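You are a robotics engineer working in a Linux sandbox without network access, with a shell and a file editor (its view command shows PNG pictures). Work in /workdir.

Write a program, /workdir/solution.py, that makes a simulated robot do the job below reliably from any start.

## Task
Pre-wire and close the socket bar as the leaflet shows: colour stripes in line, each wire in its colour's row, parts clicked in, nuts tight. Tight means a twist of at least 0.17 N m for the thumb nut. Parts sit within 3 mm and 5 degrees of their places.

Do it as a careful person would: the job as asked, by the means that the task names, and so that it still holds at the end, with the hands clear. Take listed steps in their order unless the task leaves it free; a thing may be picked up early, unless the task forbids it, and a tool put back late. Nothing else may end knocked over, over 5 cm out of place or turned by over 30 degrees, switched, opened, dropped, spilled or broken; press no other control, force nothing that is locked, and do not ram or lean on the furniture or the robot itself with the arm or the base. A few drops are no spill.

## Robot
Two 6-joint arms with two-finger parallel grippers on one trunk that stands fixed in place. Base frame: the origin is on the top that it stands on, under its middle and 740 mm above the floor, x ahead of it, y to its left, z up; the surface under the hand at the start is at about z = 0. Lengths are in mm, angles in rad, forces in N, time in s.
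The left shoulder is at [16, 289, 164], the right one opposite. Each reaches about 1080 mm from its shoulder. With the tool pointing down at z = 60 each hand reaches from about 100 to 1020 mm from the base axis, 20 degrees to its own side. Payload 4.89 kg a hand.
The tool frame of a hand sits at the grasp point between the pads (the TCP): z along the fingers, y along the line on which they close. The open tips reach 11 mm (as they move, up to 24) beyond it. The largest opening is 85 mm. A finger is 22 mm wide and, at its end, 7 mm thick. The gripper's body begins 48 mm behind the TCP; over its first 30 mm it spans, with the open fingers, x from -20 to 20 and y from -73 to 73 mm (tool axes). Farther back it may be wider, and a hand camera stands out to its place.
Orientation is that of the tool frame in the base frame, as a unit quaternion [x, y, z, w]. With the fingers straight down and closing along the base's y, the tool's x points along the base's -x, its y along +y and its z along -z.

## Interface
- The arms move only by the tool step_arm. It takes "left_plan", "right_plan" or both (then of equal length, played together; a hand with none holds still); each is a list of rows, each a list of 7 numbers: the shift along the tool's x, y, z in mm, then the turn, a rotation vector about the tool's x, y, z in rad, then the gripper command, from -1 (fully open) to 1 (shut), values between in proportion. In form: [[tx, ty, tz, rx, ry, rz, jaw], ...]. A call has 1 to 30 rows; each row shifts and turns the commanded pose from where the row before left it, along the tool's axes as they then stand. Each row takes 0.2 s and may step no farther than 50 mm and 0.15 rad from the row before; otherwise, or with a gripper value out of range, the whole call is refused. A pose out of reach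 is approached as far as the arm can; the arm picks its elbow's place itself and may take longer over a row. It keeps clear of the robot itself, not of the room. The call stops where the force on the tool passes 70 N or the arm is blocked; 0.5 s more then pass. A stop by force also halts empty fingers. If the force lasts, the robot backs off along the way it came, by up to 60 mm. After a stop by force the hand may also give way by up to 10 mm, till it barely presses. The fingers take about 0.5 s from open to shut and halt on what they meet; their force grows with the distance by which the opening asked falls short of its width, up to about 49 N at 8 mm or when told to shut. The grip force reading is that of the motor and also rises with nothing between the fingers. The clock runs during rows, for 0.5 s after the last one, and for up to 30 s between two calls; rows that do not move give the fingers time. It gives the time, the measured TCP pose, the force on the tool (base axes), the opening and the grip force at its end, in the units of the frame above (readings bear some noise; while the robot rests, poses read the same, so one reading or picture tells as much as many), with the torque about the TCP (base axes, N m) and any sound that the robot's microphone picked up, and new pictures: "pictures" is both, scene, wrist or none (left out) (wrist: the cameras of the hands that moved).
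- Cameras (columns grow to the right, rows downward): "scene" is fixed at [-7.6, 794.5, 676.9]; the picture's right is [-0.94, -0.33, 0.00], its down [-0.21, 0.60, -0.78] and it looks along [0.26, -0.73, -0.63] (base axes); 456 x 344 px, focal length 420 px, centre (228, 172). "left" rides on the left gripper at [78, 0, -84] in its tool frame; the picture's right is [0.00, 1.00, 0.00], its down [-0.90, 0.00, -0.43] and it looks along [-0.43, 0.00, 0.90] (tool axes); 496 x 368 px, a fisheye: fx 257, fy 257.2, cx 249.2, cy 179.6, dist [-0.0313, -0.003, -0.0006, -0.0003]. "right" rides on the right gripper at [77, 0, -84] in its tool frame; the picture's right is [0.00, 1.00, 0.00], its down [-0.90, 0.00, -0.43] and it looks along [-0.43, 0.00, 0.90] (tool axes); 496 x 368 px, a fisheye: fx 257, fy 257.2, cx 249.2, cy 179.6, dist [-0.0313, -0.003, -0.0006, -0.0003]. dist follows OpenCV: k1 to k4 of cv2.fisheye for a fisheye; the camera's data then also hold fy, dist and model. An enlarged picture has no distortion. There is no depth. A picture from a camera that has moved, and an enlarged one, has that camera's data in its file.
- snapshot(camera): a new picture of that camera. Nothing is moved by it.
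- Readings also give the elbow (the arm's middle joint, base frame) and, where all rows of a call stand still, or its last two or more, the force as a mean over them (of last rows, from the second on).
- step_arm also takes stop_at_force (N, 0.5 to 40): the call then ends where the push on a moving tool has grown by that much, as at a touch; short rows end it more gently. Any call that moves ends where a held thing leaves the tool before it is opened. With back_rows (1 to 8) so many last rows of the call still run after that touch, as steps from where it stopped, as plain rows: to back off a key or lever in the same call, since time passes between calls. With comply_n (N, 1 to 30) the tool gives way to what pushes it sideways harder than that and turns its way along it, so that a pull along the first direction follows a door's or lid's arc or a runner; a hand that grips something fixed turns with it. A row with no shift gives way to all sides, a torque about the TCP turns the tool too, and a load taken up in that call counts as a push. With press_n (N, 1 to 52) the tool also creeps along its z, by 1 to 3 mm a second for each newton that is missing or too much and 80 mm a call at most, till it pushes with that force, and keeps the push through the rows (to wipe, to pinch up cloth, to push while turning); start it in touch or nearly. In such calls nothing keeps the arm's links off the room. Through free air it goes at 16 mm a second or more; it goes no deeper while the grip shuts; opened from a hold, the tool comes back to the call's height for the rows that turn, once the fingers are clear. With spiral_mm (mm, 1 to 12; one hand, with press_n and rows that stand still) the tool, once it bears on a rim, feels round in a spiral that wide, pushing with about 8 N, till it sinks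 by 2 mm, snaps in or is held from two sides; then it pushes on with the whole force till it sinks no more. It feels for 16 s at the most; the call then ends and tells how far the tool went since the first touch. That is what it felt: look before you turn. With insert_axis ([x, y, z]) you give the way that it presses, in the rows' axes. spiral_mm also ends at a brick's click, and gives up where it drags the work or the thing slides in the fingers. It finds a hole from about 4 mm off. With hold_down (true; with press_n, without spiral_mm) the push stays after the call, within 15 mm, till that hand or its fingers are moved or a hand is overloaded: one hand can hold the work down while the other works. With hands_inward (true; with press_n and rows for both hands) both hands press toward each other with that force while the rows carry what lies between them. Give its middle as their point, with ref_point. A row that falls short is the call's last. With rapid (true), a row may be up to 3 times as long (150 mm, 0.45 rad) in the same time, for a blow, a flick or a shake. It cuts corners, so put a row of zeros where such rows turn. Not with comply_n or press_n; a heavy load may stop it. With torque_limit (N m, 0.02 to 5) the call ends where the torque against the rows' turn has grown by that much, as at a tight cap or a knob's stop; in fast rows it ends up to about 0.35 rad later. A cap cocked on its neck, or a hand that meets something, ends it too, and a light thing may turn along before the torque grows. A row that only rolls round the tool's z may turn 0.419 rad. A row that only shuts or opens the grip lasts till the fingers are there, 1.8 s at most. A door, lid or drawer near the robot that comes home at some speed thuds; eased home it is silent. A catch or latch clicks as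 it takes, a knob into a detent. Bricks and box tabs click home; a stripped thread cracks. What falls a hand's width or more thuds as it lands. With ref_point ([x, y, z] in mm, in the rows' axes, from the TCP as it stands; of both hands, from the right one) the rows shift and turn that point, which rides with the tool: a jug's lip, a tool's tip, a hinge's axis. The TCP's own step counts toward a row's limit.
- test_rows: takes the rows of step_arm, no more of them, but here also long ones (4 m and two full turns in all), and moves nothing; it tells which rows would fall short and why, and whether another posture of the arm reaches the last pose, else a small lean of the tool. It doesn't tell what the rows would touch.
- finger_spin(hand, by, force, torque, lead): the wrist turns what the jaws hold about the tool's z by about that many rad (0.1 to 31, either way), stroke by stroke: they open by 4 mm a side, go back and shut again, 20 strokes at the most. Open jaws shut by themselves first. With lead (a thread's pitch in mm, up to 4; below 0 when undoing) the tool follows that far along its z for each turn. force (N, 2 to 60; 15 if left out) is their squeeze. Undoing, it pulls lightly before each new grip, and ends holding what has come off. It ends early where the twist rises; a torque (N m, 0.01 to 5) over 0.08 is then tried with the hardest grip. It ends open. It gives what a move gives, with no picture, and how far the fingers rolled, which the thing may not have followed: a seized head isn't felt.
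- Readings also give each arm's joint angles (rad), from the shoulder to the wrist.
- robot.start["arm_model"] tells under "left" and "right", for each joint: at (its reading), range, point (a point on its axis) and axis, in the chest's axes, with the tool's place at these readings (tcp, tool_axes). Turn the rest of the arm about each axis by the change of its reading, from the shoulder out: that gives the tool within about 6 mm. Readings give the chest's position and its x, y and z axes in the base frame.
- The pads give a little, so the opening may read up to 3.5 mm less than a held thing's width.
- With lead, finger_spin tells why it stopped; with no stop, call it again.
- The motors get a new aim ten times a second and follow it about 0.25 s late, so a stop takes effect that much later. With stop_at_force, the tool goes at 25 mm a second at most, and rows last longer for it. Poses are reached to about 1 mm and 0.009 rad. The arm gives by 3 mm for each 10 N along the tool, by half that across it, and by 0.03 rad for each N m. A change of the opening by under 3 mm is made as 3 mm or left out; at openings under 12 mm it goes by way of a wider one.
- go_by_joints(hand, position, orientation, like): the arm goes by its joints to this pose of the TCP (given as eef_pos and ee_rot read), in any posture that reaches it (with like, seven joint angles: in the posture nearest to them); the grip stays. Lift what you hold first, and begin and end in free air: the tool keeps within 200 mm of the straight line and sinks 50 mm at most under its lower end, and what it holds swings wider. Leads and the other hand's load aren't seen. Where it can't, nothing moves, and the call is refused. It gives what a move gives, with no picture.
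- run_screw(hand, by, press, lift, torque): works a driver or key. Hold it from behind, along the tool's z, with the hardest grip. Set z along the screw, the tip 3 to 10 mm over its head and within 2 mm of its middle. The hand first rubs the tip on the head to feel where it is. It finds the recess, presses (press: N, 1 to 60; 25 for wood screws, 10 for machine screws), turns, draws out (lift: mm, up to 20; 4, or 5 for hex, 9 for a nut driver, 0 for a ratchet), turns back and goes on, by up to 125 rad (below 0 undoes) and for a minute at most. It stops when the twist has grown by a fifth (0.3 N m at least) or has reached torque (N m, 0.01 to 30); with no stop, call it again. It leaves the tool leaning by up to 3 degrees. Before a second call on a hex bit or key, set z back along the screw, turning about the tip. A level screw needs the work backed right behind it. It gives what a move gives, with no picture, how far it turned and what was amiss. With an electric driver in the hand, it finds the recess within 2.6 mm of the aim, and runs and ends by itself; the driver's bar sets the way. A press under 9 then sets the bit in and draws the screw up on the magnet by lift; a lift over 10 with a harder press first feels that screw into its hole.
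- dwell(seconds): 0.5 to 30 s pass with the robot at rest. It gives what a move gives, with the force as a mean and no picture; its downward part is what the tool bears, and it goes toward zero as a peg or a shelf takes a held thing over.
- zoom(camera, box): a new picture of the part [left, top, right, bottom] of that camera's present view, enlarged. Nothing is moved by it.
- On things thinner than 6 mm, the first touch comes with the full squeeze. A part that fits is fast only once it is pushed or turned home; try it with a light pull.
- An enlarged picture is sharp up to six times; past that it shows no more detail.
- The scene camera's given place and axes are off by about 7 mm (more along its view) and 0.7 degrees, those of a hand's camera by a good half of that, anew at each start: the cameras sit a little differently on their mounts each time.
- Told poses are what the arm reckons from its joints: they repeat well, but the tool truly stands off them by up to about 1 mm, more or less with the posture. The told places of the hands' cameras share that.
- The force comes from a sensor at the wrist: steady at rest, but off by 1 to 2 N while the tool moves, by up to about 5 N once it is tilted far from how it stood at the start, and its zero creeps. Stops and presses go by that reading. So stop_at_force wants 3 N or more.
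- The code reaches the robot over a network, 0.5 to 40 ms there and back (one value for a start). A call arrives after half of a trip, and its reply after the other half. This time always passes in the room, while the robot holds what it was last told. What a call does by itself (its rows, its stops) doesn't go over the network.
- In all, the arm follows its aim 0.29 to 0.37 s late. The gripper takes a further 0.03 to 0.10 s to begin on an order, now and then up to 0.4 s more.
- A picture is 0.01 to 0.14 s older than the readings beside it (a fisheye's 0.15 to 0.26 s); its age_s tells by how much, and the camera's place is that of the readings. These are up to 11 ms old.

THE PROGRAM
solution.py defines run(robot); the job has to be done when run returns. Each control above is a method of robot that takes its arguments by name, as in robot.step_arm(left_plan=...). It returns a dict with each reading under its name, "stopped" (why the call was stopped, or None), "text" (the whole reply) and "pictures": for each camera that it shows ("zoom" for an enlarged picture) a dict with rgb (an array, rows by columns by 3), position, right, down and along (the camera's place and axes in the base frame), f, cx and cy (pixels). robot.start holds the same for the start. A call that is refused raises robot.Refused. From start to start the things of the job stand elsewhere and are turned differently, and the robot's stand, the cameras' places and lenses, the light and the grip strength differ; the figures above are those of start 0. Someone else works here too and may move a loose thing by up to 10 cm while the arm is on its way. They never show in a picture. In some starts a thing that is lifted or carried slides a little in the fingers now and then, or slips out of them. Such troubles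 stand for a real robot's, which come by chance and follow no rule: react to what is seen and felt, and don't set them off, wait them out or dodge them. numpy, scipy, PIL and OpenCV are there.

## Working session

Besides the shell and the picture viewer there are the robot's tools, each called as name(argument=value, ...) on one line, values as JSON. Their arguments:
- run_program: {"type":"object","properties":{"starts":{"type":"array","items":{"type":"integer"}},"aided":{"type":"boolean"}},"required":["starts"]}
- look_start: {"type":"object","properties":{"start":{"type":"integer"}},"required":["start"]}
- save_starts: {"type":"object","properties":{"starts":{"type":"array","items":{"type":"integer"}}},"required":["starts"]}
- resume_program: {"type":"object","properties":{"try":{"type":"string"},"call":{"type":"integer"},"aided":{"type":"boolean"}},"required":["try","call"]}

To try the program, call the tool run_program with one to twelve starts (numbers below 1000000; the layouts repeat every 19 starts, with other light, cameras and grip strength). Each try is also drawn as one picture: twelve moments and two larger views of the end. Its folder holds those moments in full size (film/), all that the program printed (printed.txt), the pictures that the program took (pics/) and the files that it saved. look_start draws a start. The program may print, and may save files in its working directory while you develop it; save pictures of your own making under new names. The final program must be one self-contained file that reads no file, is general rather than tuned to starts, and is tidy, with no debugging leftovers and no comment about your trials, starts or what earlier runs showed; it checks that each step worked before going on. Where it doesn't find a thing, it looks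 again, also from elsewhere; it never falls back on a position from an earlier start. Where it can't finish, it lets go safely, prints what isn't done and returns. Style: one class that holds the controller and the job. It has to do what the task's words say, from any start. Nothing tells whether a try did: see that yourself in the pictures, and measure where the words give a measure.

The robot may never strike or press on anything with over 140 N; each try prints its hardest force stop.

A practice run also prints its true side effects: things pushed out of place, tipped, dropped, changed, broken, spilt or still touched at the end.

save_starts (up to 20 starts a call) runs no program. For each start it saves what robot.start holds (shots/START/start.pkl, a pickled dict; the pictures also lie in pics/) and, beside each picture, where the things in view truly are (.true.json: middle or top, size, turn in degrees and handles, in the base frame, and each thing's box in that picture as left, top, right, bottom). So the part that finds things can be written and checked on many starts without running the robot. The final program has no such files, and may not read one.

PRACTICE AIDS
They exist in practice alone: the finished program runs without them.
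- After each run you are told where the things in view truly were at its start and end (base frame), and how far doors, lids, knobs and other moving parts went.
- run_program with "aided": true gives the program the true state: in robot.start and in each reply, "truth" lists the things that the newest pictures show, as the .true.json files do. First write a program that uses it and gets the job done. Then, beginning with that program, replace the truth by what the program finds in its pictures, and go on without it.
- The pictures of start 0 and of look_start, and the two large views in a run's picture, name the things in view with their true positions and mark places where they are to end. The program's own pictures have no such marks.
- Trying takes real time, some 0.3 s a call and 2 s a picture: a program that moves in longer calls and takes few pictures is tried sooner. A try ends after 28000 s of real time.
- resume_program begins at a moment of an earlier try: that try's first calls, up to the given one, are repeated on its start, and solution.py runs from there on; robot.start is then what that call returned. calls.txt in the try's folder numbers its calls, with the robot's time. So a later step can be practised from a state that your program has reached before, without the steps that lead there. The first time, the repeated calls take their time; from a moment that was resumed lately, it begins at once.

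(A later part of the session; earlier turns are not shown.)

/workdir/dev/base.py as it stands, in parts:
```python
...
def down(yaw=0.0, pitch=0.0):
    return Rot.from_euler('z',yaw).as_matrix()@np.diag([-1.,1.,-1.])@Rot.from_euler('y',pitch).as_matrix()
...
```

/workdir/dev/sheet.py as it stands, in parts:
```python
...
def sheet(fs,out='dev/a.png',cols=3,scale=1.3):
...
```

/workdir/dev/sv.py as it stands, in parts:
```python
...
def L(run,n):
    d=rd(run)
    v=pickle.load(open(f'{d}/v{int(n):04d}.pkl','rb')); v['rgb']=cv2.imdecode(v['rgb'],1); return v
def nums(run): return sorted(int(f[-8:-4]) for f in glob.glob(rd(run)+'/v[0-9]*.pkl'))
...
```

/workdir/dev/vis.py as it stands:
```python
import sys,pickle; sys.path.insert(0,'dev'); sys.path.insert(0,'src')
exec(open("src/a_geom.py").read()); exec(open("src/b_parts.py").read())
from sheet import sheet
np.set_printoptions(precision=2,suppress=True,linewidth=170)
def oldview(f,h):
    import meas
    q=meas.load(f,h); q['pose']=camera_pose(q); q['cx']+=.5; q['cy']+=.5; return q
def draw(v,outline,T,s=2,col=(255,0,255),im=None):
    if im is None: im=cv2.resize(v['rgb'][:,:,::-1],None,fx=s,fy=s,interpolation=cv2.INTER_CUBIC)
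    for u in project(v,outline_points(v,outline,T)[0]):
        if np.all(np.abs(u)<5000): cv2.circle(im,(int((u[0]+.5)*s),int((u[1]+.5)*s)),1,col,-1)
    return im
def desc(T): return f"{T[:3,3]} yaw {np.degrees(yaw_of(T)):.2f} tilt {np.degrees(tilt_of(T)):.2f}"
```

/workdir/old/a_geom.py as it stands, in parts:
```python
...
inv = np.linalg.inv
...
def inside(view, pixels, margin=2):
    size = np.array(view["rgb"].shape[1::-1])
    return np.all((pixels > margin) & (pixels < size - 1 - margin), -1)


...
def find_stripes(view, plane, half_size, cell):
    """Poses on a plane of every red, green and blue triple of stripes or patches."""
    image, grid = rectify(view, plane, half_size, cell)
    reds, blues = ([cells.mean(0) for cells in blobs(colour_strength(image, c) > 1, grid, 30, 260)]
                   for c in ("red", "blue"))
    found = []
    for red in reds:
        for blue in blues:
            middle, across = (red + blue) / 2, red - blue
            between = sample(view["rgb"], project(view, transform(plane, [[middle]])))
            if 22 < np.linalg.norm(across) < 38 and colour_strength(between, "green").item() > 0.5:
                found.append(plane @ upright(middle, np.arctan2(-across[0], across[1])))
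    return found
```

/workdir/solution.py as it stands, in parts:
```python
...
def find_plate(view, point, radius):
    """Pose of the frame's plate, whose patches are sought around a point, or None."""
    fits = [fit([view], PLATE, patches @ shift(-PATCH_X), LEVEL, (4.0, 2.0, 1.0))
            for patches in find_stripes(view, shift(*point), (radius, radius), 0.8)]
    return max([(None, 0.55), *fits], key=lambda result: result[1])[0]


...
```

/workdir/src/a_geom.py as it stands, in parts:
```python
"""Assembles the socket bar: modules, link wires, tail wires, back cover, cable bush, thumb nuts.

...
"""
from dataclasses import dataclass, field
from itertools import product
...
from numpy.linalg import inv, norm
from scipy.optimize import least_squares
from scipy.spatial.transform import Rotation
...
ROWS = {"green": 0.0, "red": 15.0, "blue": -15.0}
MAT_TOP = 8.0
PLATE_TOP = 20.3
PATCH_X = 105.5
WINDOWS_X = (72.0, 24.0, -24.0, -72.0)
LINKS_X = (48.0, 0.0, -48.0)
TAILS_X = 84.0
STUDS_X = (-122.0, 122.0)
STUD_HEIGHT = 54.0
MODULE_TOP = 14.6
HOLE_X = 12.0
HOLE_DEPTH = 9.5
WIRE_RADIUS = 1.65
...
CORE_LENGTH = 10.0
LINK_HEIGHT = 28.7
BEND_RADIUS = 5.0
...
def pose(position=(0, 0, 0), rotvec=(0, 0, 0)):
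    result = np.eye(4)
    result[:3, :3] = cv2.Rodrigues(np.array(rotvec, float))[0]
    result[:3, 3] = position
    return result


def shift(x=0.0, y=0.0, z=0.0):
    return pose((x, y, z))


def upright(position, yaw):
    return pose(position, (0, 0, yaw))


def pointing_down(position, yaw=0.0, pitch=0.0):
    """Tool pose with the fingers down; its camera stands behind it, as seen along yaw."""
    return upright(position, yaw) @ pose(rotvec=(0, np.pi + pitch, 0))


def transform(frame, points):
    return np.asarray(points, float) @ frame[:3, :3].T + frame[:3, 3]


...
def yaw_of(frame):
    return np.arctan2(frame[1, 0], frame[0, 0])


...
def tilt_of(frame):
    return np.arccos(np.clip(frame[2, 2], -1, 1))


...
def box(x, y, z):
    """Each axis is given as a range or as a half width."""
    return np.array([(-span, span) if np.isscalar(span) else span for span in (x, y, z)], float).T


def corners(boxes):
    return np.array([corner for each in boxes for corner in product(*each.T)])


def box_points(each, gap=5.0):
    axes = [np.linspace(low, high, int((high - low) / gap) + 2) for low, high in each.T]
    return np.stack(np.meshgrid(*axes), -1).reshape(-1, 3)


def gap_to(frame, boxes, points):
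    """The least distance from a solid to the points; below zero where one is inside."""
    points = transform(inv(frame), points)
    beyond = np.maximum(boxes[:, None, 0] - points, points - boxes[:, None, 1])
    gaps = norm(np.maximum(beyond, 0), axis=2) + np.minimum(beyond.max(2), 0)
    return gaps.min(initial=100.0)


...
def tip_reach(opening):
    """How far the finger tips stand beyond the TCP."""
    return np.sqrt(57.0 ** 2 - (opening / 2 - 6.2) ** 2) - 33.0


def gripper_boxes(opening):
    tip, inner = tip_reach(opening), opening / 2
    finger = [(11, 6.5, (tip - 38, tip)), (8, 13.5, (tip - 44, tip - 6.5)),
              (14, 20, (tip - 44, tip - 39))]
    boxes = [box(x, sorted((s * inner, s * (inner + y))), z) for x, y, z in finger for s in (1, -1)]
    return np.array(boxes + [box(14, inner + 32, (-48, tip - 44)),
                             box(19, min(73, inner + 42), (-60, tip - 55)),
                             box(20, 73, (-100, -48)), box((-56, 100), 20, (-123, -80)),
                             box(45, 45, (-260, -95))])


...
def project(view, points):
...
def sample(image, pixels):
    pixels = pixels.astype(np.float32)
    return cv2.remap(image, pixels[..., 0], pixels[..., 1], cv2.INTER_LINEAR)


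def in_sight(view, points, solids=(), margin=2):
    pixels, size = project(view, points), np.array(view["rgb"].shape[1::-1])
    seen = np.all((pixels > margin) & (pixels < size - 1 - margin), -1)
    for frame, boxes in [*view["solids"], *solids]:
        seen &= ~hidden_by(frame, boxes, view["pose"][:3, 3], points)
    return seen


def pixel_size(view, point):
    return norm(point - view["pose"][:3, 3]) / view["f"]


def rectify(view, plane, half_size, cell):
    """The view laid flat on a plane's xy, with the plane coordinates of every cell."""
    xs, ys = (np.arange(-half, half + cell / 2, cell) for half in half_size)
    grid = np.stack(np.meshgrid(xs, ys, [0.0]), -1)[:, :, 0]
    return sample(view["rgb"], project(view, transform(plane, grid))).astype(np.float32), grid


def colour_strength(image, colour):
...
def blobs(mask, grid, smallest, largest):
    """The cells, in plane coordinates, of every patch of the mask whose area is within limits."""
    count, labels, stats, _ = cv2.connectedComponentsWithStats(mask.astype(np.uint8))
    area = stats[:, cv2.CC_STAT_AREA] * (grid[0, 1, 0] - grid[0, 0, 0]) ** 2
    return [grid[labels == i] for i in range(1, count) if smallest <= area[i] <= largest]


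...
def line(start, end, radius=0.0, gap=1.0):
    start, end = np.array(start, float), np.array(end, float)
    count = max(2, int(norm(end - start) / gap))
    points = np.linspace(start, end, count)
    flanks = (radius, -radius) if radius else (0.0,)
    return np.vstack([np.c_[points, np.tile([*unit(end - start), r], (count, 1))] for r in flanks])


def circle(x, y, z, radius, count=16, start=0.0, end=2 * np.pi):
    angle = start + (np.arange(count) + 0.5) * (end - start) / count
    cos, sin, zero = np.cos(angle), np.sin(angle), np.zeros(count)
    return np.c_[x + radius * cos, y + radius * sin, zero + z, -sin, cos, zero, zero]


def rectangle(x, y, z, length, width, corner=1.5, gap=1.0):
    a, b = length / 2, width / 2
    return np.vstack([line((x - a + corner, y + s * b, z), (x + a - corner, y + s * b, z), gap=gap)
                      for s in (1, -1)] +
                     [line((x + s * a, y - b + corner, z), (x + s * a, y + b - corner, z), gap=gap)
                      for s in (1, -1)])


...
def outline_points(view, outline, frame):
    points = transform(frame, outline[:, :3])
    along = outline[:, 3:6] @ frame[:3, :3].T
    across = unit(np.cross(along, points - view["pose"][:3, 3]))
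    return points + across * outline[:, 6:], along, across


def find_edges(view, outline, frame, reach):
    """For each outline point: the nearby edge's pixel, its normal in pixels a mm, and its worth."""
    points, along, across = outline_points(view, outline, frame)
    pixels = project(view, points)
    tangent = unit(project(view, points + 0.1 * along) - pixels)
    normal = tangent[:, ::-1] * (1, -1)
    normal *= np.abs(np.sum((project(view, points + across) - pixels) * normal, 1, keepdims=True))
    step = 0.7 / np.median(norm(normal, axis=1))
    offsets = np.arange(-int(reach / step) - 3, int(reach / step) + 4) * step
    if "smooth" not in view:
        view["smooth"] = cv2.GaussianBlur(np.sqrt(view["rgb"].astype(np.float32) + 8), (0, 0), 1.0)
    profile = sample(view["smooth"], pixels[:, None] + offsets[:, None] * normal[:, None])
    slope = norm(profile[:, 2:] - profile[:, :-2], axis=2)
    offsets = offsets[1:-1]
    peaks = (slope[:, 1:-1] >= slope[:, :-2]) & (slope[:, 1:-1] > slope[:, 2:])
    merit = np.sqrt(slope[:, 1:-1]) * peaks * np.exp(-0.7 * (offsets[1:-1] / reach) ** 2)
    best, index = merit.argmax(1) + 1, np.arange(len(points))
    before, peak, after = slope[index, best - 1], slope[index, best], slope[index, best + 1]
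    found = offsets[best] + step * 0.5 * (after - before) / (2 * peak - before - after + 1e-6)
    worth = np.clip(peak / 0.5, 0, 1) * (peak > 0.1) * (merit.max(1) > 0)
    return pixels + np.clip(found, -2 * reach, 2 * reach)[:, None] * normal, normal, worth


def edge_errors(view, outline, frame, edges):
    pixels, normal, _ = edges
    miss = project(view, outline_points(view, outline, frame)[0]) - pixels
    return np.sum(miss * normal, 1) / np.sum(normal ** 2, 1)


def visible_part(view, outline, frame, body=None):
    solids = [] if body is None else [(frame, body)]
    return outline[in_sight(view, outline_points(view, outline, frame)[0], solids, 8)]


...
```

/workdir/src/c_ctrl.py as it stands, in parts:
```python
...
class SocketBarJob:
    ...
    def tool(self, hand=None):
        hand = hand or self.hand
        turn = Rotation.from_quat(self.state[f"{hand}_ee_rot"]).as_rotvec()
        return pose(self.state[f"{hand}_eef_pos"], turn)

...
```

View /workdir/dev/a.png

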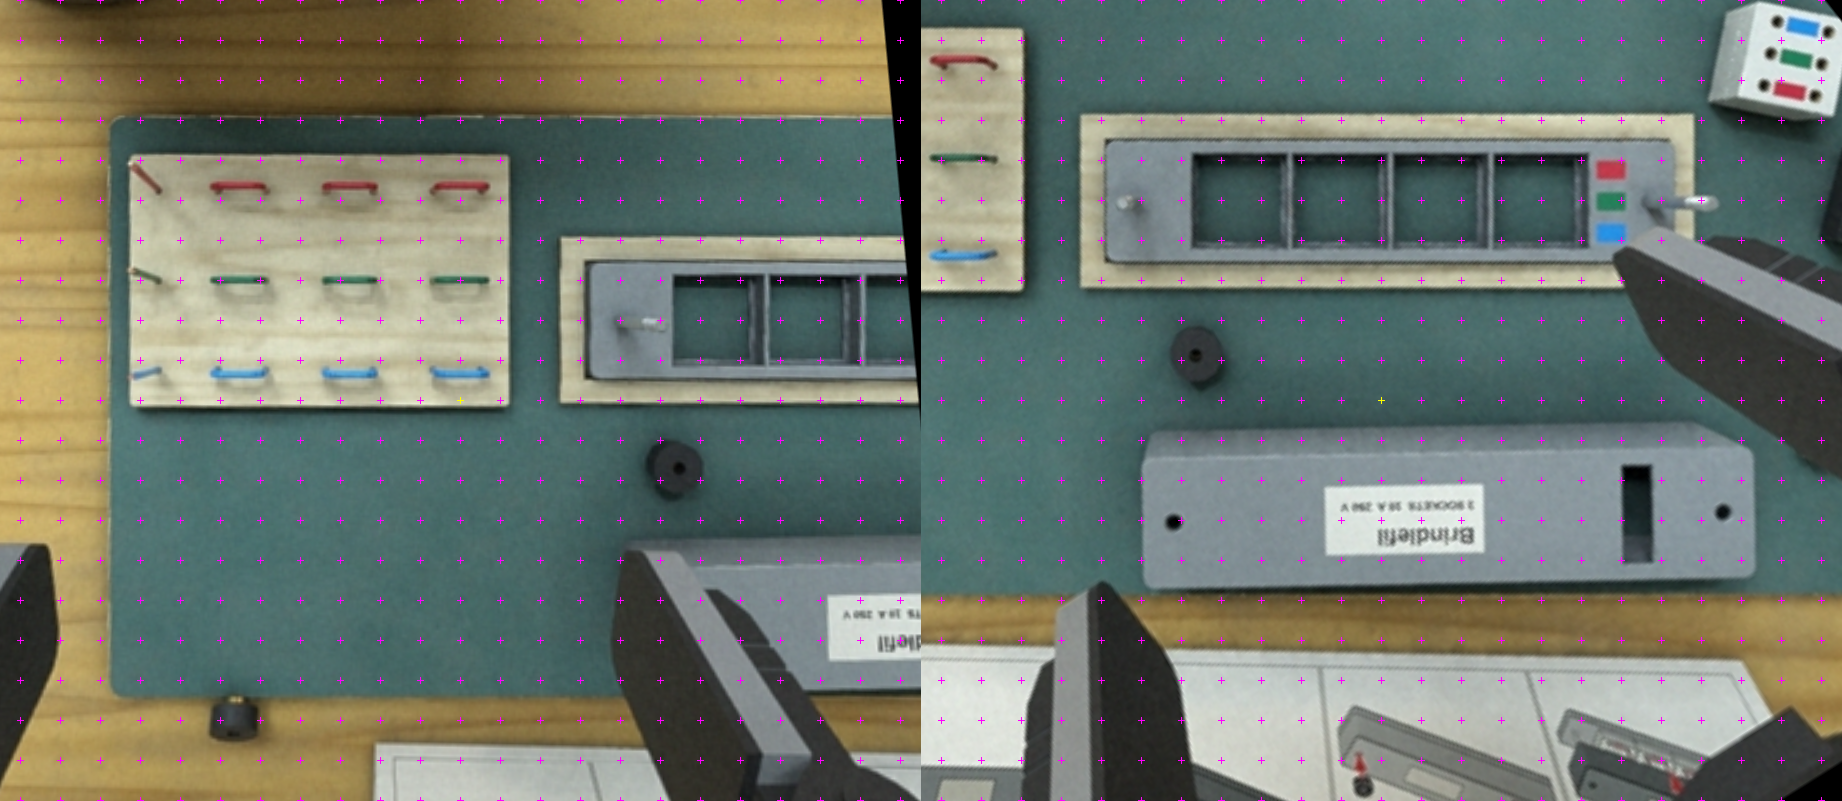

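```bash
cd /workdir && python3 - <<'EOF'
s=open('src/a_geom.py').read()
s=s.replace('''def box_points(each, gap=5.0):
    axes = [np.linspace(low, high, int((high - low) / gap) + 2) for low, high in each.T]
    return np.stack(np.meshgrid(*axes), -1).reshape(-1, 3)


def gap_to(frame, boxes, points):
    """The least distance from a solid to the points; below zero where one is inside."""
    points = transform(inv(frame), points)
    beyond = np.maximum(boxes[:, None, 0] - points, points - boxes[:, None, 1])
    gaps = norm(np.maximum(beyond, 0), axis=2) + np.minimum(beyond.max(2), 0)
    return gaps.min(initial=100.0)
''','''def edge_points(each):
    """Points along the upper edges of a box."""
    ring = corners([each])[[1, 3, 7, 5, 1]]
    return np.vstack([np.linspace(a, b, int(norm(b - a) / 3) + 2) for a, b in zip(ring, ring[1:])])


def least_gap(boxes, points):
    """The least distance from boxes to points in their frame; below zero where one is inside."""
    beyond = np.maximum(boxes[:, None, 0] - points, points - boxes[:, None, 1])
    gaps = norm(np.maximum(beyond, 0), axis=2) + np.minimum(beyond.max(2), 0)
    return gaps.min(initial=100.0)
''')
s=s.replace('''def gripper_boxes(opening):
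    tip, inner = tip_reach(opening), opening / 2
''','''def gripper_boxes(opening, closing_to=85.0):
    """Fingers, linkage, body, camera and wrist in the tool frame."""
    tip, inner = tip_reach(min(opening, closing_to)), opening / 2
''')
old=s[s.index("def find_edges"):s.index("def edge_errors")]
new='''def edge_image(view, colour):
    """The smoothed picture, with a further channel that brings out a wire's colour."""
    if ("edges", colour) not in view:
        image = np.sqrt(view["rgb"].astype(np.float32) + 8)
        if colour:
            image = np.dstack([0.6 * image, 5 * np.clip(colour_strength(view["rgb"], colour), 0.3, 1.3)])
        view["edges", colour] = cv2.GaussianBlur(image, (0, 0), 1.0)
    return view["edges", colour]


'''+old.replace("def find_edges(view, outline, frame, reach):","def find_edges(view, outline, frame, reach, colour=None):").replace('''    if "smooth" not in view:
        view["smooth"] = cv2.GaussianBlur(np.sqrt(view["rgb"].astype(np.float32) + 8), (0, 0), 1.0)
''','').replace('view["smooth"]','edge_image(view, colour)')
s=s.replace(old,new)
s=s[:s.index("def visible_part")]+'''@dataclass
class Shape:
    """An outline, the boxes with which the thing hides parts of it, and a wire's colour."""
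    outline: np.ndarray
    body: np.ndarray = None
    colour: str = None

    def visible(self, view, frame):
        solids = [] if self.body is None else [(frame, self.body)]
        return self.outline[in_sight(view, outline_points(view, self.outline, frame)[0], solids, 8)]


FREE = (20, 20, 20, 0.5, 0.5, 0.5)
LEVEL = (20, 20, 20, 0, 0, 0.5)


def fit(views, shape, guess, slack=FREE, reaches=(2.0, 1.0, 0.5), pivot=np.eye(4)):
    """Pose near guess at which a shape lies on the views' edges, and the share of it that does.

    slack tells how far the pose may well differ from guess, along and about the axes of pivot, a
    frame within the shape.
    """
    slack, change = np.array(slack, float), np.zeros(6)
    before, after = guess @ pivot, inv(pivot)

    def placed(values):
        return before @ pose(*(values * slack).reshape(2, 3)) @ after

    def misses(values):
        frame = placed(values)
        return np.concatenate([edge_errors(v, o, frame, e) for (v, o), e in zip(seen, edges)])

    for reach in reaches:
        seen = [(view, shape.visible(view, placed(change))) for view in views]
        seen = [(view, part) for view, part in seen if len(part) > 10]
        if not seen:
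            return guess, 0.0
        edges = [find_edges(view, part, placed(change), reach, shape.colour) for view, part in seen]
        weights = worth = np.concatenate([e[2] for e in edges])
        for width in (reach / 2, reach / 5):
            change = least_squares(lambda values: np.r_[misses(values) * weights, 0.3 * values],
                                   change, loss="cauchy", f_scale=width, max_nfev=8, x_scale="jac").x
            weights = worth / np.hypot(1, misses(change) * 5 / reach)
    close = max(0.3, 0.7 * pixel_size(views[0], before[:3, 3]))
    matched = (np.abs(misses(change)) < close) & (worth > 0)
    return placed(change), matched.sum() / max(len(matched), 0.2 * len(shape.outline))
'''
s=s.replace('''    return sample(view["rgb"], project(view, transform(plane, grid))).astype(np.float32), grid
''','''    points = transform(plane, grid)
    image = sample(view["rgb"], project(view, points)).astype(np.float32)
    image[~in_sight(view, points.reshape(-1, 3)).reshape(grid.shape[:2])] = np.nan
    return image, grid
''')
s=s.replace("from dataclasses import dataclass, field","from dataclasses import dataclass")
s=s.replace("MAT_TOP = 8.0\nPLATE_TOP = 20.3\n","PLATE_TOP = 20.5\nMAT_TOP = -12.5\nRACK_TOP = -2.5\nLEAFLET_Y = -215.0\n")
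s=s.replace("STUD_HEIGHT = 54.0","STUD_HEIGHT = 53.2").replace("MODULE_TOP = 14.6\n","MODULE_TOP = 14.4\nCOVER_TOP = 41.0\nBUSH_TOP = 51.6\nNUT_TOP = 56.0\n")
open('src/a_geom.py','w').write(s)
EOF
cat > src/b_parts.py <<'EOF'


# ---------------------------------------------------------------- the parts

@dataclass
class Grip:
    """A tool pose in a part's frame, and the part's width between the pads."""
    tool: np.ndarray
    width: float
    cost: float


@dataclass(eq=False)
class Kind:
    """A sort of part.

    It has so many equal turns about z and may lie on the faces that rests turn down. Its pose is
    uncertain by slack and is told by the ball focus. On the way to its seat it is sighted at the
    height hover, may touch from entry on, and has to go without force as far as home.
    """
    name: str
    extent: np.ndarray
    shape: Shape
    grips: list
    focus: tuple
    hover: float
    entry: float
    home: float
    clicks: bool = True
    turns: int = 1
    slack: tuple = FREE
    rests: tuple = ((0, 0, 0),)

    def resting(self, place, yaw, rest):
        """Pose of the part as it lies with its middle over a point of the floor."""
        turned = pose(rotvec=rest)
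        points = transform(turned, corners([self.extent]))
        return upright(place, yaw) @ shift(*-points.mean(0)[:2], -points[:, 2].min()) @ turned


@dataclass(eq=False)
class Part:
    kind: Kind
    pose: np.ndarray
    share: float = 1.0

    @property
    def middle(self):
        return transform(self.pose, self.kind.extent.mean(0))


def grips(centre, width, yaws, depths, offsets=(0,), cost=0.0):
    """Grips from all sides round a closing line through centre; the tips pass it by a depth."""
    leans = np.r_[-0.13, 0.13, np.radians(np.arange(-180, 180, 15))]
    return [Grip(pointing_down(centre, yaw, lean) @ shift(offset, 0, depth - tip_reach(width)), width,
                 cost + depths.index(depth) + 0.1 * abs(offset))
            for yaw, lean, depth, offset in product(yaws, leans, depths, offsets)]


def link_outline():
    straight, bend = HOLE_X - BEND_RADIUS, LINK_HEIGHT - BEND_RADIUS
    parts = [line((-straight, 0, LINK_HEIGHT), (straight, 0, LINK_HEIGHT), WIRE_RADIUS, 0.7)]
    angle = np.linspace(0.1, np.pi / 2 - 0.1, 8)
    sin, cos, zero = np.sin(angle), np.cos(angle), np.zeros(8)
    for s in (1, -1):
        parts += [line((s * HOLE_X, 0, CORE_LENGTH + 1.5), (s * HOLE_X, 0, bend), WIRE_RADIUS),
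                  circle(s * HOLE_X, 0, CORE_LENGTH, WIRE_RADIUS, 20)]
        parts += [np.c_[s * (straight + BEND_RADIUS * sin), zero, bend + BEND_RADIUS * cos,
                        s * cos, zero, -sin, zero + r] for r in (WIRE_RADIUS, -WIRE_RADIUS)]
    return np.vstack(parts)


def link_kind(colour):
    legs = np.array([box((x - 1.1, x + 1.1), 1.1, (CORE_LENGTH, 16)) for x in (HOLE_X, -HOLE_X)])
    options = (grips((0, 0, 20), 27.3, ACROSS, (3.7,), (0, 3, -3)) +
               grips((0, 0, 24), 3.3, ALONG, (7.7,), (3.5, -3.5), cost=3))
    return Kind(f"{colour} link", box(13.65, WIRE_RADIUS, (0, 30.35)), Shape(link_outline(), legs, colour),
                options, ((0, 0, 18), 24), hover=35, entry=12, home=5, turns=2,
                slack=(3, 3, 0.5, 0.1, 0.005, 0.03))


def tail_kind(colour):
    outline = np.vstack([line((0, 0, CORE_LENGTH + 1.5), (0, 0, 64), WIRE_RADIUS),
                         circle(0, 0, CORE_LENGTH, WIRE_RADIUS, 30)])
    shape = Shape(outline, np.array([box(1.1, 1.1, (CORE_LENGTH, 16))]), colour)
    options = grips((0, 0, 60), 3.3, np.arange(8) * np.pi / 4, (15,), (0, 4, -4))
    return Kind(f"{colour} tail", box(WIRE_RADIUS, WIRE_RADIUS, (0, 75)), shape, options,
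                ((0, 0, 35), 32), hover=35, entry=12, home=5, turns=8, slack=(3, 3, 0.5, 0.1, 0.1, 0))


def module_kind(name):
    outline = np.vstack([rectangle(0, y, 0, 15, 7) for y in ROWS.values()] +
                        [circle(x, y, 0, 3.05) for y in ROWS.values() for x in (HOLE_X, -HOLE_X)])
    return Kind(name, box(22.5, 22.5, (-26, 0)), Shape(outline), grips((0, 0, -9), 45, ALONG + ACROSS, (2.5, 0)),
                ((0, 0, 0), 34), hover=45, entry=14, home=7)


def cover_kind():
    outline = np.vstack([rectangle(TAILS_X, 0, -0.7, 13.6, 43.5), rectangle(-20, 0, 0, 70, 30, gap=2),
                         rectangle(0, 0, -1, 272, 58, corner=6, gap=2.5)] +
                        [circle(x, 0, -0.7, 3.5) for x in STUDS_X])
    return Kind("back cover", box(136, 29, (-41, 0)), Shape(outline), grips((22, 0, -15), 58, (np.pi,), (9,)),
                ((70, 0, 0), 80), hover=95, entry=90, home=2.5, clicks=False)


def bush_kind():
    outline = np.vstack([rectangle(0, 0, 0, 16.4, 47.6, corner=4), rectangle(0, 0, -10.5, 19, 50.2, corner=5),
                         rectangle(0, 0, -1.3, 5.7, 35.7, corner=3)])
    shape = Shape(outline, np.array([box(9, 24, (-10.5, -2))]))
    options = grips((0, 0, -5), 19, ACROSS, (3.5, 0)) + grips((0, 0, -5), 50, ALONG, (3.5, 0), cost=2)
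    return Kind("cable bush", box(9.5, 25.1, (-13, 0)), shape, options, ((0, 0, -4), 36),
                hover=52, entry=45, home=4, turns=2)


def nut_kind():
    outline = np.vstack([circle(0, 0, -0.5, 12.2, 60), circle(0, 0, -11, 12.2, 60), circle(0, 0, -0.3, 3.25, 30),
                         line((0, 0, -10), (0, 0, -1), 12.2), line((0, 0, -14.5), (0, 0, -11.5), 4.8, 0.5),
                         circle(0, 0, -15, 4.8, 24)])
    body = np.array([box(11.8 * np.cos(a), 11.8 * np.sin(a), (-10.8, -0.7)) for a in np.linspace(0.2, 1.37, 5)] +
                    [box(3.2, 3.2, (-14.8, -11))])
    options = grips((0, 0, -5.5), 24.8, np.arange(8) * np.pi / 4, (3.5, 0))
    return Kind("thumb nut", box(12.4, 12.4, (-15, 0)), Shape(outline, body), options, ((0, 0, -6), 24),
                hover=42, entry=16, home=8, clicks=False, turns=8, slack=(20, 20, 20, 0.5, 0.5, 0),
                rests=((0, 0, 0), (0, np.pi / 2, 0)))


ALONG, ACROSS = (0.0, np.pi), (np.pi / 2, -np.pi / 2)
SWITCH, SOCKET = module_kind("switch module"), module_kind("socket module")
LINKS = {colour: link_kind(colour) for colour in ROWS}
TAILS = {colour: tail_kind(colour) for colour in ROWS}
COVER, BUSH, NUT = cover_kind(), bush_kind(), nut_kind()

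PATCHES = Shape(np.vstack([rectangle(PATCH_X, y, 0, 14, 9) for y in ROWS.values()]))
PLATE = Shape(np.vstack([PATCHES.outline, rectangle(0, 0, 0, 271.4, 57.2, 4, 3),
                         rectangle(0, 0, 0, 191.2, 46.2, 3, 3)]))
STUDS = np.vstack([part for x in STUDS_X for part in (
    line((x, 0, 43), (x, 0, STUD_HEIGHT - 2), 3.0, 0.5), circle(x, 0, STUD_HEIGHT, 2.0))])

# The work board and what stands behind it, in the bar's frame.
MAT = box(380, (-195, 105), (-PLATE_TOP, MAT_TOP))
JIG = box(150, 41.5, (MAT_TOP, -3))
RACK = box((-365, -176), (-42, 83), (MAT_TOP, RACK_TOP))
FIXTURES = [(np.eye(4), each) for each in (
    box(900, 600, (-300, -PLATE_TOP)), MAT, JIG, RACK, box(136, 29, (MAT_TOP, 0)),
    *(box((x - 3, x + 3), 3, (0, STUD_HEIGHT)) for x in STUDS_X))]
FIXTURES.append((pose((20, LEAFLET_Y, -PLATE_TOP), (0.464, 0, 0)), box(240, (-80, 0), (0, 296))))

# The leaflet's steps. The links that stand next to the tails can only be gripped flat, which takes
# free rows beside them, so they are the first at their places.
STEPS = [(SWITCH if x == WINDOWS_X[0] else SOCKET, shift(x, 0, MODULE_TOP)) for x in WINDOWS_X]
STEPS += [(LINKS[colour], shift(LINKS_X[(row + step) % 3], y, MODULE_TOP - HOLE_DEPTH))
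          for step in range(3) for row, (colour, y) in enumerate(ROWS.items())]
STEPS += [(TAILS[colour], shift(TAILS_X, y, MODULE_TOP - HOLE_DEPTH)) for colour, y in ROWS.items()]
STEPS += [(COVER, shift(z=COVER_TOP)), (BUSH, shift(TAILS_X, 0, BUSH_TOP))]
STEPS += [(NUT, shift(x, 0, NUT_TOP)) for x in STUDS_X]


class Obstacles:
    """Boxes, each with its pose, that the gripper has to keep clear of."""

    def __init__(self, solids):
        self.inverses = np.array([inv(frame) for frame, _ in solids])
        self.boxes = np.array([each for _, each in solids])
        self.points = np.vstack([transform(frame, edge_points(each)) for frame, each in solids])

    def gap(self, tool, boxes):
        points = transform(tool, corners(boxes))
        points = points @ self.inverses[:, :3, :3].transpose(0, 2, 1) + self.inverses[:, None, :3, 3]
        near = self.points[norm(self.points - tool[:3, 3], axis=1) < 170]
        return min(least_gap(self.boxes, points), least_gap(boxes, transform(inv(tool), near)))


# ---------------------------------------------------------------- telling parts in a picture

def floor_at(bar, point):
    """The point of the table, mat, jig or rack that lies under a point."""
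    x, y, _ = transform(inv(bar), point)
    tops = [each[1, 2] for each in (MAT, JIG, RACK) if np.all((each[0, :2] < (x, y)) & ((x, y) < each[1, :2]))]
    return transform(bar, (x, y, max(tops, default=-PLATE_TOP)))


def tones(image):
    """Brightness, greenness and warmth, each against that of the mat."""
    values = np.log(cv2.blur(image, (3, 3)) + 8) @ np.array([[1, 1, 1], [-1.5, 3, -1.5], [3, 0, -3]]).T / 3
    mat = values[(values[..., 1] > 0.1) & (values[..., 2] < -0.1)]
    return np.moveaxis(values - (np.median(mat, 0) if len(mat) > 200 else (4.6, 0.17, -0.33)), -1, 0)


def spots(mask, grid, plane, smallest, largest):
    """Middle, direction and area of the patches of a mask, with their holes filled."""
    cell = grid[0, 1, 0] - grid[0, 0, 0]
    disc = cv2.getStructuringElement(cv2.MORPH_ELLIPSE, (int(7 / cell) | 1,) * 2)
    mask = cv2.morphologyEx(binary_fill_holes(mask).astype(np.uint8), cv2.MORPH_OPEN, disc)
    for cells in blobs(mask, grid, smallest, largest):
        points = transform(plane, cells)
        x, y = np.linalg.eigh(np.cov(points[:, :2].T))[1][:, 1]
        yield points.mean(0), np.arctan2(y, x), len(cells) * cell ** 2


def find_stripes(view, plane, radius, cell):
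    """Poses on a plane of every red, green and blue triple of stripes or patches."""
    image, grid = rectify(view, plane, (radius, radius), cell)
    reds, blues = ([cells.mean(0) for cells in blobs(colour_strength(image, c) > 0.9, grid, 30, 260)]
                   for c in ("red", "blue"))
    found = []
    for red, blue in product(reds, blues):
        middle, across = (red + blue) / 2, red - blue
        between = sample(view["rgb"], project(view, transform(plane, [[middle]])))
        if 22 < norm(across) < 38 and colour_strength(between, "green").item() > 0.5:
            found.append(plane @ upright(middle, np.arctan2(-across[0], across[1])))
    return found


def find_plate(view, point, radius):
    """Pose of the frame's plate, whose patches are sought around a point, or None."""
    fits = [fit([view], PLATE, patches @ shift(-PATCH_X), LEVEL, (4.0, 2.0, 1.0))
            for patches in find_stripes(view, shift(*point), radius, 0.8)]
    return max([(None, 0.55), *fits], key=lambda result: result[1])[0]


def refine(views, kind, guess, reach=3.0):
    """The part of a kind that lies near guess, set level if it is nearly so."""
    finest = max(0.6, pixel_size(views[0], guess[:3, 3]))
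    focus = shift(*kind.focus[0]) if kind.shape.colour is None else np.eye(4)
    found, share = fit(views, kind.shape, guess, kind.slack, np.geomspace(reach, finest, 4), focus)
    if kind.shape.colour is None and tilt_of(found) < 0.08:
        level = upright((found @ focus)[:3, 3], yaw_of(found)) @ inv(focus)
        found, share = fit(views, kind.shape, level, (*kind.slack[:3], 0, 0, kind.slack[5]), (finest,) * 2, focus)
    return Part(kind, found, share)


def find_parts(view, bar, point, radius):
    """The modules, cover, bush and nuts that a view shows around a point."""
    cell = max(0.4, pixel_size(view, point))
    ground = shift(*point[:2], bar[2, 3] + MAT_TOP)
    groups = []
    for guess in find_stripes(view, ground @ shift(z=23), radius, cell):
        body = transform(guess, [[(x, y, 0) for x in (-19, 0, 19) for y in (-7.5, 7.5)]])
        dark = np.median(sample(view["rgb"], project(view, body))) < np.median(view["rgb"])
        groups.append([(SWITCH if dark else SOCKET, guess)])

    plane = ground @ shift(z=41)
    image, grid = rectify(view, plane, (radius, radius), cell)
    bright, green, warm = tones(image)
    for middle, yaw, _ in spots((bright > 0.7) & (warm < 0.55), grid, plane, 1500, 2700):
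        groups.append([(COVER, upright(middle, yaw + turn) @ shift(20)) for turn in ALONG])

    plane = ground @ shift(z=9)
    image, grid = rectify(view, plane, (radius, radius), cell)
    bright, green, warm = tones(image)
    mask = ((bright < -0.15) & (green < -0.075) | (bright < -0.9)) & (warm < 0.55)
    for middle, yaw, area in spots(mask, grid, plane, 200, 1700):
        kind, place = NUT if area < 780 else BUSH, floor_at(bar, middle)
        groups.append([(kind, kind.resting(place, yaw + np.pi / 2 + turn, rest)) for rest in kind.rests
                       for turn in (np.arange(8) * np.pi / 4 if any(rest) else [0])])

    parts = [max((refine([view], kind, guess, 4.0) for kind, guess in group), key=lambda p: p.share)
             for group in groups]
    return [part for part in parts if part.share > 0.5]


def find_standing_wires(views, bar):
    """The wires that stand in the rack."""
    xs, ys = (np.arange(*span) for span in RACK.T[:2])
    feet = np.stack(np.meshgrid(xs, ys, [RACK_TOP - CORE_LENGTH]), -1)[:, :, 0]
    link = [(x, 0, LINK_HEIGHT) for x in (-7, -2, 2, 7)] + [(x, 0, z) for x in (-HOLE_X, HOLE_X) for z in (14, 21)]
    tail = [(0, 0, z) for z in range(13, 65, 7)]
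    found = []
    for colour in ROWS:
        tints = [np.clip(colour_strength(cv2.blur(view["rgb"], (3, 3)), colour), 0, 1.2) for view in views]
        for kind, spine, leans in ((LINKS[colour], link, [(0, 0, 0)]),
                                   (TAILS[colour], tail, list(product((-0.055, 0, 0.055), (-0.055, 0, 0.055), [0])))):
            scores = np.array([np.min([
                np.mean([sample(tint, project(view, transform(bar, feet + point)))
                         for point in transform(pose(rotvec=lean), spine)], 0)
                for view, tint in zip(views, tints)], 0) for lean in leans])
            while scores.max() > 0.6:
                lean, row, column = np.unravel_index(scores.argmax(), scores.shape)
                found.append(refine(views, kind, bar @ pose(feet[row, column], leans[lean]), 2.0))
                scores[:, norm(feet - feet[row, column], axis=2) < 30] = 0
    return [part for part in found if part.share > 0.5]
EOF
sed -i 's/^from scipy.optimize import least_squares/from scipy.ndimage import binary_fill_holes\nfrom scipy.optimize import least_squares/' src/a_geom.py
cat > dev/x.py <<'EOF'
import sys; sys.path.insert(0,'dev')
from sv import *
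import time
for r in sys.argv[1:]:
  print(r)
  for n in nums(r)[-4:] if r!='24' else [41,43,45,47]:
    v=L(r,n); t=time.time(); P=find_parts(v,v['bar'],v['point'],260)
    print('  ',n,f'{time.time()-t:.1f}s',*[f"{p.kind.name[:3] if p.kind is not SWITCH else 'SW'}{p.middle.round().astype(int)} t{np.degrees(tilt_of(p.pose)):.0f} q{p.share:.2f};" for p in P])
EOF
python3 dev/x.py 24 25.20 25.21 25.24 25.25 25.30 25.31 25.32 25.34 25.35
```

```text
24
   41 1.4s thu[ 425 -269   20] t7 q0.73;
   43 0.8s soc[218 279   4] t0 q0.76;
   45 2.5s soc[298 185  23] t40 q0.64; soc[209 273  -7] t10 q0.63; SW[312 369  32] t0 q0.81; bac[421 112  29] t0 q0.87; thu[294   9  87] t98 q0.58; thu[410  33  62] t111 q0.80; thu[293  44  64] t85 q0.55; cab[433 277  42] t15 q0.79;
   47 1.7s soc[214 267  17] t13 q0.66; SW[312 373  26] t25 q0.61; soc[215 441  12] t5 q0.59; soc[345 468   7] t15 q0.66; thu[435 250  -3] t85 q0.74; cab[417 284  53] t9 q0.73;
25.20
   41 0.7s
   43 1.3s soc[300 -31  19] t0 q0.59; SW[234   8  31] t8 q0.82; thu[ 443 -377   13] t0 q0.86; cab[378 -48  19] t32 q0.68;
   45 2.6s soc[300 -15  23] t38 q0.59; SW[237  10  44] t17 q0.82; soc[346  53   7] t11 q0.64; soc[247 180   7] t0 q0.70; thu[ 301 -198   71] t97 q0.54; thu[ 299 -136  112] t86 q0.56; cab[375 -45  27] t37 q0.62; thu[457 -27  -7] t92 q0.75; cab[253  15  66] t47 q0.52;
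   47 1.1s soc[348  36 -11] t12 q0.69; soc[245 168   7] t20 q0.71; soc[138 272   2] t5 q0.76; cab[437  27  24] t13 q0.65;
25.21
   39 1.6s thu[ 344 -343   18] t0 q0.88; thu[326 -85  11] t0 q0.83;
   41 1.3s soc[176  42  -1] t13 q0.74; SW[251 118  21] t7 q0.72; thu[321 -85  38] t10 q0.73;
   43 2.6s soc[180  31  13] t11 q0.70; soc[251 133  25] t40 q0.55; SW[262 215  39] t18 q0.75; soc[271 349   8] t0 q0.76; bac[390  40  32] t0 q0.93; thu[324 -61  46] t16 q0.64; thu[250 -57  61] t97 q0.66; thu[367 123 108] t91 q0.83; cab[381 226  50] t20 q0.67;
   45 1.4s SW[252 219  29] t27 q0.74; soc[270 342  14] t10 q0.69; soc[181 419  -6] t13 q0.79; thu[394 171  11] t75 q0.89; cab[387 234  26] t10 q0.76;
25.24
   39 1.6s thu[ 335 -206   43] t12 q0.69; thu[398 -95  50] t23 q0.83;
   41 1.4s soc[250 216  22] t8 q0.57; bac[389 140  30] t0 q0.96; thu[413 -89  12] t0 q0.88;
   43 2.0s soc[250 234  25] t41 q0.58; soc[210 342  13] t8 q0.73; soc[305 463  10] t0 q0.79; bac[390 141  28] t0 q0.95; thu[248  47  66] t97 q0.66; thu[363 227 114] t89 q0.75; cab[382 318  26] t9 q0.90;
   45 1.1s soc[213 339  16] t14 q0.70; SW[200 440  25] t0 q0.78; soc[307 461  12] t0 q0.65; soc[221 523  10] t12 q0.82; cab[372 318  44] t22 q0.81;
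25.25
   39 1.1s thu[ 394 -242   20] t5 q0.85;
   41 1.9s soc[223 228  -1] t5 q0.78; bac[408 -50  31] t0 q0.82; thu[418  34  20] t89 q0.71; thu[421 154 151] t77 q0.76;
   43 1.9s soc[228 216  16] t13 q0.71; soc[299 216  25] t39 q0.58; soc[336 358  11] t5 q0.68; thu[400  41  70] t115 q0.81; thu[397  96  60] t73 q0.90; cab[464 210  42] t16 q0.86;
   45 0.9s soc[340 355   8] t12 q0.65; SW[241 459  33] t0 q0.74; soc[274 551   2] t0 q0.74;
25.30
   39 2.0s thu[ 445 -213   60] t72 q0.66; thu[381 -55  72] t10 q0.65; thu[298  64 105] t61 q0.74;
   41 1.9s SW[299 219  19] t7 q0.64; bac[433  95  48] t7 q0.51; thu[392 -38  16] t7 q0.90; thu[438 226  48] t117 q0.83;
   43 1.4s soc[300 217  24] t37 q0.53; soc[336 361   8] t0 q0.61; soc[216 372   8] t0 q0.63; soc[341 479   8] t0 q0.76; bac[440 140  32] t0 q0.94; cab[431 326  43] t18 q0.84;
   45 0.9s soc[340 355   7] t11 q0.64; soc[219 364  16] t11 q0.65; soc[343 475  10] t0 q0.58; SW[265 479  23] t6 q0.73; cab[420 332  53] t16 q0.75;
25.31
   39 1.7s thu[ 361 -200   33] t9 q0.80; thu[297  -9  68] t84 q0.58;
   41 1.7s soc[223 220  15] t0 q0.88; thu[ 364 -197   15] t0 q0.89; thu[422 111  74] t117 q0.94;
   43 2.1s soc[301 134  27] t41 q0.55; soc[225 216  17] t9 q0.73; soc[328 310   6] t6 q0.77; SW[229 381   7] t10 q0.94; bac[440  40  29] t0 q0.98; thu[300 -67  34] t83 q0.62; thu[408 127 125] t89 q0.85; cab[409 212 106] t25 q0.75;
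   45 1.1s soc[227 213  19] t17 q0.71; soc[327 309   9] t15 q0.73; SW[236 383   1] t24 q0.73; soc[301 459   4] t0 q0.81; cab[421 235  52] t9 q0.78;
25.32
   39 2.4s thu[ 432 -157   27] t0 q0.82; thu[352 -94  39] t12 q0.69; thu[405  65 -59] t101 q0.58; thu[297  85  74] t82 q0.64;
   41 2.2s soc[203 254  -2] t6 q0.80; bac[413  89  29] t0 q0.99; thu[ 436 -156   15] t0 q0.92; thu[353 -83  35] t7 q0.79; thu[378  13 114] t90 q0.86;
   43 1.0s soc[207 246   6] t17 q0.71; bac[413  89  28] t0 q0.99; cab[396 327  55] t17 q0.83;
   45 0.8s SW[250 436  28] t10 q0.68; soc[260 519   8] t13 q0.83; soc[355 562   4] t0 q0.88; cab[396 339  45] t9 q0.90;
25.34
   40 1.7s thu[ 373 -123   16] t0 q0.94; thu[295 -83 108] t104 q0.67;
   42 1.8s soc[300  74  10] t7 q0.57; soc[233 160  14] t0 q0.79; thu[ 369 -122   38] t10 q0.73; thu[422  64  71] t116 q0.90;
   44 3.0s soc[230 155   9] t12 q0.73; SW[305 217  15] t30 q0.73; soc[220 370  10] t12 q0.94; bac[440 -10  30] t0 q0.96; thu[ 372 -121   19] t0 q0.91; thu[300 -76 119] t96 q0.54; thu[299 -57  72] t80 q0.63; thu[454  74   5] t91 q0.73; cab[401 184  27] t19 q0.88;
   46 2.0s soc[234 156  18] t13 q0.67; SW[295 211  29] t26 q0.73; soc[221 367  11] t14 q0.77; soc[325 408  -4] t5 q0.77; thu[444 122   8] t76 q0.83; cab[403 188  19] t5 q0.83; thu[331 209 -57] t90 q0.53;
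25.35
   40 2.5s thu[  83 -386  -27] t81 q0.58; thu[ 377 -152   11] t0 q0.90; thu[297 -57  66] t77 q0.59;
   42 2.3s soc[301  68  24] t5 q0.57; soc[201 137  17] t0 q0.88; thu[ 457 -297   19] t0 q0.93; thu[ 376 -153   13] t6 q0.88; thu[451 107 -14] t116 q0.75;
   44 2.6s soc[197 133   9] t11 q0.72; soc[346 210   7] t10 q0.79; SW[215 276   8] t12 q0.76; bac[440  -8  28] t0 q1.00; thu[300 -79 108] t99 q0.61; thu[300 -52  78] t79 q0.62; thu[446  76  23] t91 q0.72; cab[464 183  35] t17 q0.77;
   46 1.4s soc[342 206  18] t11 q0.74; SW[221 266  24] t20 q0.78; soc[276 393 -10] t0 q0.80; thu[438 128  23] t76 q0.84; cab[441 191  61] t17 q0.70;
```

```bash
cd /workdir && python3 - <<'EOF'
s=open('src/b_parts.py').read()
old=s[s.index("def spots("):s.index("def find_stripes")]
new='''def spots(view, plane, radius, chosen, smallest, largest):
    """Middle, direction and area of the whole patches on a plane whose tones are chosen."""
    cell = max(0.4, pixel_size(view, plane[:3, 3]))
    image, grid = rectify(view, plane, (radius, radius), cell)
    disc = cv2.getStructuringElement(cv2.MORPH_ELLIPSE, (int(7 / cell) | 1,) * 2)
    mask = binary_fill_holes(chosen(*tones(image))).astype(np.uint8)
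    unseen = cv2.dilate(np.isnan(image[..., 0]).astype(np.uint8), disc)
    for cells in blobs(cv2.morphologyEx(mask, cv2.MORPH_OPEN, disc) | unseen, grid, smallest, largest):
        points = transform(plane, cells)
        x, y = np.linalg.eigh(np.cov(points[:, :2].T))[1][:, 1]
        yield points.mean(0), np.arctan2(y, x), len(cells) * cell ** 2


'''
s=s.replace(old,new)
old=s[s.index("def refine("):s.index("def find_standing_wires")]
new='''def refine(views, kind, guess, reach=3.0):
    """The part of a kind that lies near guess, set level if it is nearly so."""
    finest = max(0.6, pixel_size(views[0], guess[:3, 3]))
    focus = shift(*kind.focus[0]) if kind.shape.colour is None else np.eye(4)
    found, share = fit(views, kind.shape, guess, kind.slack, np.geomspace(reach, finest, 4), focus)
    if kind.shape.colour is None and tilt_of(found) < 0.08:
        level = upright((found @ focus)[:3, 3], yaw_of(found)) @ inv(focus)
        found, share = fit(views, kind.shape, level, (*kind.slack[:3], 0, 0, kind.slack[5]), (finest,) * 2, focus)
    return Part(kind, found, share)


def find_modules(view, ground, radius):
    for guess in find_stripes(view, ground @ shift(z=24), radius, 0.7):
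        body = transform(guess, [[(x, y, 0) for x in (-19, 0, 19) for y in (-7.5, 7.5)]])
        dark = np.median(sample(view["rgb"], project(view, body))) < 1.3 * np.median(view["rgb"])
        yield Part(SWITCH if dark else SOCKET, guess)


def find_cover(view, ground, radius):
    def white(bright, _, warm):
        return (bright > 0.7) & (warm < 0.55)

    for middle, yaw, _ in spots(view, ground @ shift(z=COVER_TOP), radius, white, 1500, 2700):
        for turn in ALONG:
            guess = upright(middle, yaw + turn) @ shift(-LABEL_X)
            found, share = fit([view], COVER.shape, guess, LEVEL, (4.0, 2.0, 1.0), shift(LABEL_X))
            if share > 0.75:
                yield Part(COVER, found, share)


def find_black_parts(view, ground, radius):
    def black(bright, green, warm):
        return ((bright < -0.1) & (green < -0.075) | (bright < -0.9)) & (warm < 0.55)

    for middle, yaw, area in spots(view, ground @ shift(z=9), radius, black, 180, 1700):
        kind = NUT if area < 800 else BUSH
        yield Part(kind, kind.resting(middle - (0, 0, 9), yaw + np.pi / 2, kind.rests[0]))


'''
s=s.replace(old,new).replace("rectangle(-20, 0, 0, 70, 30","rectangle(LABEL_X, 0, 0, 70, 30")
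open('src/b_parts.py','w').write(s)
s=open('src/a_geom.py').read()
s=s.replace("TAILS_X = 84.0\n","TAILS_X = 84.0\nLABEL_X = -20.0\n")
open('src/a_geom.py','w').write(s)
EOF
cat > dev/x.py <<'EOF'
import sys; sys.path.insert(0,'dev')
from sv import *
import time
for r in sys.argv[1:]:
    V=[L(r,n) for n in (nums(r)[-4:] if r!='24' else [41,43,45,47])]; bar=V[0]['bar']; t=time.time()
    loose=[]; out=[]
    for finder in (find_cover,find_modules,find_black_parts):
        for i,v in enumerate(V):
            for p in finder(v,shift(*v['point'][:2],bar[2,3]+MAT_TOP),270):
                solids=[(bar@f,b[None]) for f,b in (FIXTURES[4],FIXTURES[-1])]+[(q.pose,q.kind.extent[None]+box(2,2,2)) for q in loose]
                if in_sight(v,p.middle[None],solids)[0]:
                    loose.append(p); out.append(f"{p.kind.name[:3] if p.kind is not SWITCH else 'SW'}{p.middle.round().astype(int)[:2]} {np.degrees(yaw_of(p.pose)):.0f} v{i};")
    print(r,f'{time.time()-t:.1f}s',*out)
EOF
python3 dev/x.py 24 25.20 25.21 25.24 25.25 25.30 25.31 25.32 25.34 25.35
```

```text
24 4.7s bac[421 112] -95 v2; soc[222 268] -133 v1; SW[312 375] -58 v2; soc[216 439] -83 v3; soc[343 465] 81 v3; thu[ 428 -271] -99 v0; cab[441 283] -91 v2; thu[430 252] -93 v3;
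25.20 4.7s SW[230  15] -0 v1; soc[346  50] 8 v2; soc[248 174] 108 v2; soc[144 270] 139 v3; thu[ 442 -376] -148 v1; cab[380 -46] -174 v1; thu[436 -11] -67 v1; thu[446 -27] -88 v2; cab[439  24] -93 v3;
25.21 4.9s bac[390  40] 91 v2; soc[179  34] 19 v1; SW[258 221] 179 v2; soc[271 342] -125 v2; soc[185 412] -166 v3; cab[  96 -390] 152 v0; thu[ 345 -343] -150 v0; thu[326 -87] -70 v1; cab[391 234] -89 v2;
25.24 4.9s bac[390 141] 91 v2; soc[210 341] 124 v2; soc[304 458] -117 v2; SW[200 441] 92 v3; soc[221 518] -116 v3; thu[ 342 -209] -79 v0; thu[412 -88] -123 v1; cab[385 319] -161 v2;
25.25 4.9s bac[408 -50] 91 v1; soc[226 217] 176 v1; soc[335 355] 94 v2; SW[241 465] -75 v3; soc[273 538] 132 v3; thu[ 396 -243] -132 v0; thu[465 199] 171 v1; thu[254 215] 177 v1;
25.30 4.8s bac[440 140] 91 v2; soc[335 356] 94 v2; soc[218 366] -68 v2; soc[340 470] -95 v2; SW[265 478] 67 v3; thu[393 -37] -61 v0; cab[440 335] -89 v2;
25.31 4.7s soc[225 216] 145 v1; soc[326 304] 143 v2; SW[232 373] -180 v2; soc[299 450] -59 v3; thu[ 365 -197] -77 v0; thu[449 123] -89 v2; cab[441 235] -90 v2; thu[448 177] -108 v3;
25.32 4.8s bac[422 128] 76 v1; soc[210 242] -132 v1; SW[251 441] 92 v3; soc[260 514] -122 v3; soc[351 551] -74 v3; thu[ 435 -157] 173 v0; thu[356 -89] -85 v0; cab[406 341] 148 v2;
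25.34 4.8s soc[234 155] -102 v1; SW[301 210] -15 v2; soc[222 366] -50 v2; soc[321 397] -49 v3; thu[ 374 -122] 136 v0; thu[449  73] -89 v2; cab[404 188] -116 v2; thu[438 125] -91 v3;
25.35 4.8s soc[201 135] 97 v1; soc[343 205] 146 v2; SW[216 269] 157 v2; soc[276 380] -156 v3; thu[ 377 -153] 135 v0; thu[435  91] -67 v1; thu[448  75] -90 v2; thu[463 188] -94 v2; thu[440 127] -90 v3;
```

```bash
cd /workdir && cat > dev/y.py <<'EOF'
import sys; sys.path.insert(0,'dev')
from sv import *
ims=[]
for r,n in (('25.20',43),('25.31',43),('25.34',40),('24',43),('25.25',41),('25.25',43)):
    v=L(r,n); bar=v['bar']; g=shift(*v['point'][:2],bar[2,3]+MAT_TOP)
    im,grid=rectify(v,g@shift(z=9),(270,270),1.); b,gr,w=tones(im)
    o=np.nan_to_num(im[...,::-1]).astype(np.uint8).copy()
    o[(b>.7)&(w<.55)]=(255,0,255); o[((b<-.1)&(gr<-.075)|(b<-.9))&(w<.55)]=(0,0,255); ims.append(o)
    print(r,n,[(m.round(),round(a)) for m,y,a in spots(v,g@shift(z=41),270,lambda b,g,w:(b>.7)&(w<.55),500,5000)],[(m.round(),round(a)) for m,y,a in spots(v,g@shift(z=9),270,lambda b,gr,w:((b<-.1)&(gr<-.075)|(b<-.9))&(w<.55),100,3000)])
sheet(ims,cols=3,scale=1)
EOF
python3 dev/y.py
```

```text
25.20 43 [] [(array([ 442., -376.,   17.]), 552), (array([380., -46.,  17.]), 1055), (array([436., -11.,  17.]), 193), (array([231.,  18.,  17.]), 2803)]
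25.31 43 [(array([437.,  17.,  49.]), 1477), (array([325., 295.,  49.]), 1871)] [(array([297., -71.,  17.]), 423), (array([297., -23.,  17.]), 375), (array([282.,  27.,  17.]), 110), (array([449., 123.,  17.]), 680), (array([441., 235.,  17.]), 950)]
25.34 40 [] [(array([ 374., -122.,   18.]), 532), (array([289., -83.,  18.]), 195)]
24 43 [] [(array([447.,  29.,  17.]), 120), (array([413.,  32.,  17.]), 168)]
25.25 41 [(array([409., -71.,  50.]), 2069)] [(array([415.,  34.,  18.]), 640), (array([465., 199.,  18.]), 296), (array([254., 215.,  18.]), 331)]
25.25 43 [(array([338., 348.,  50.]), 1213)] [(array([416.,  18.,  18.]), 725), (array([311.,  27.,  18.]), 168), (array([311.,  75.,  18.]), 125), (array([409.,  83.,  18.]), 704), (array([473., 209.,  18.]), 926)]
```

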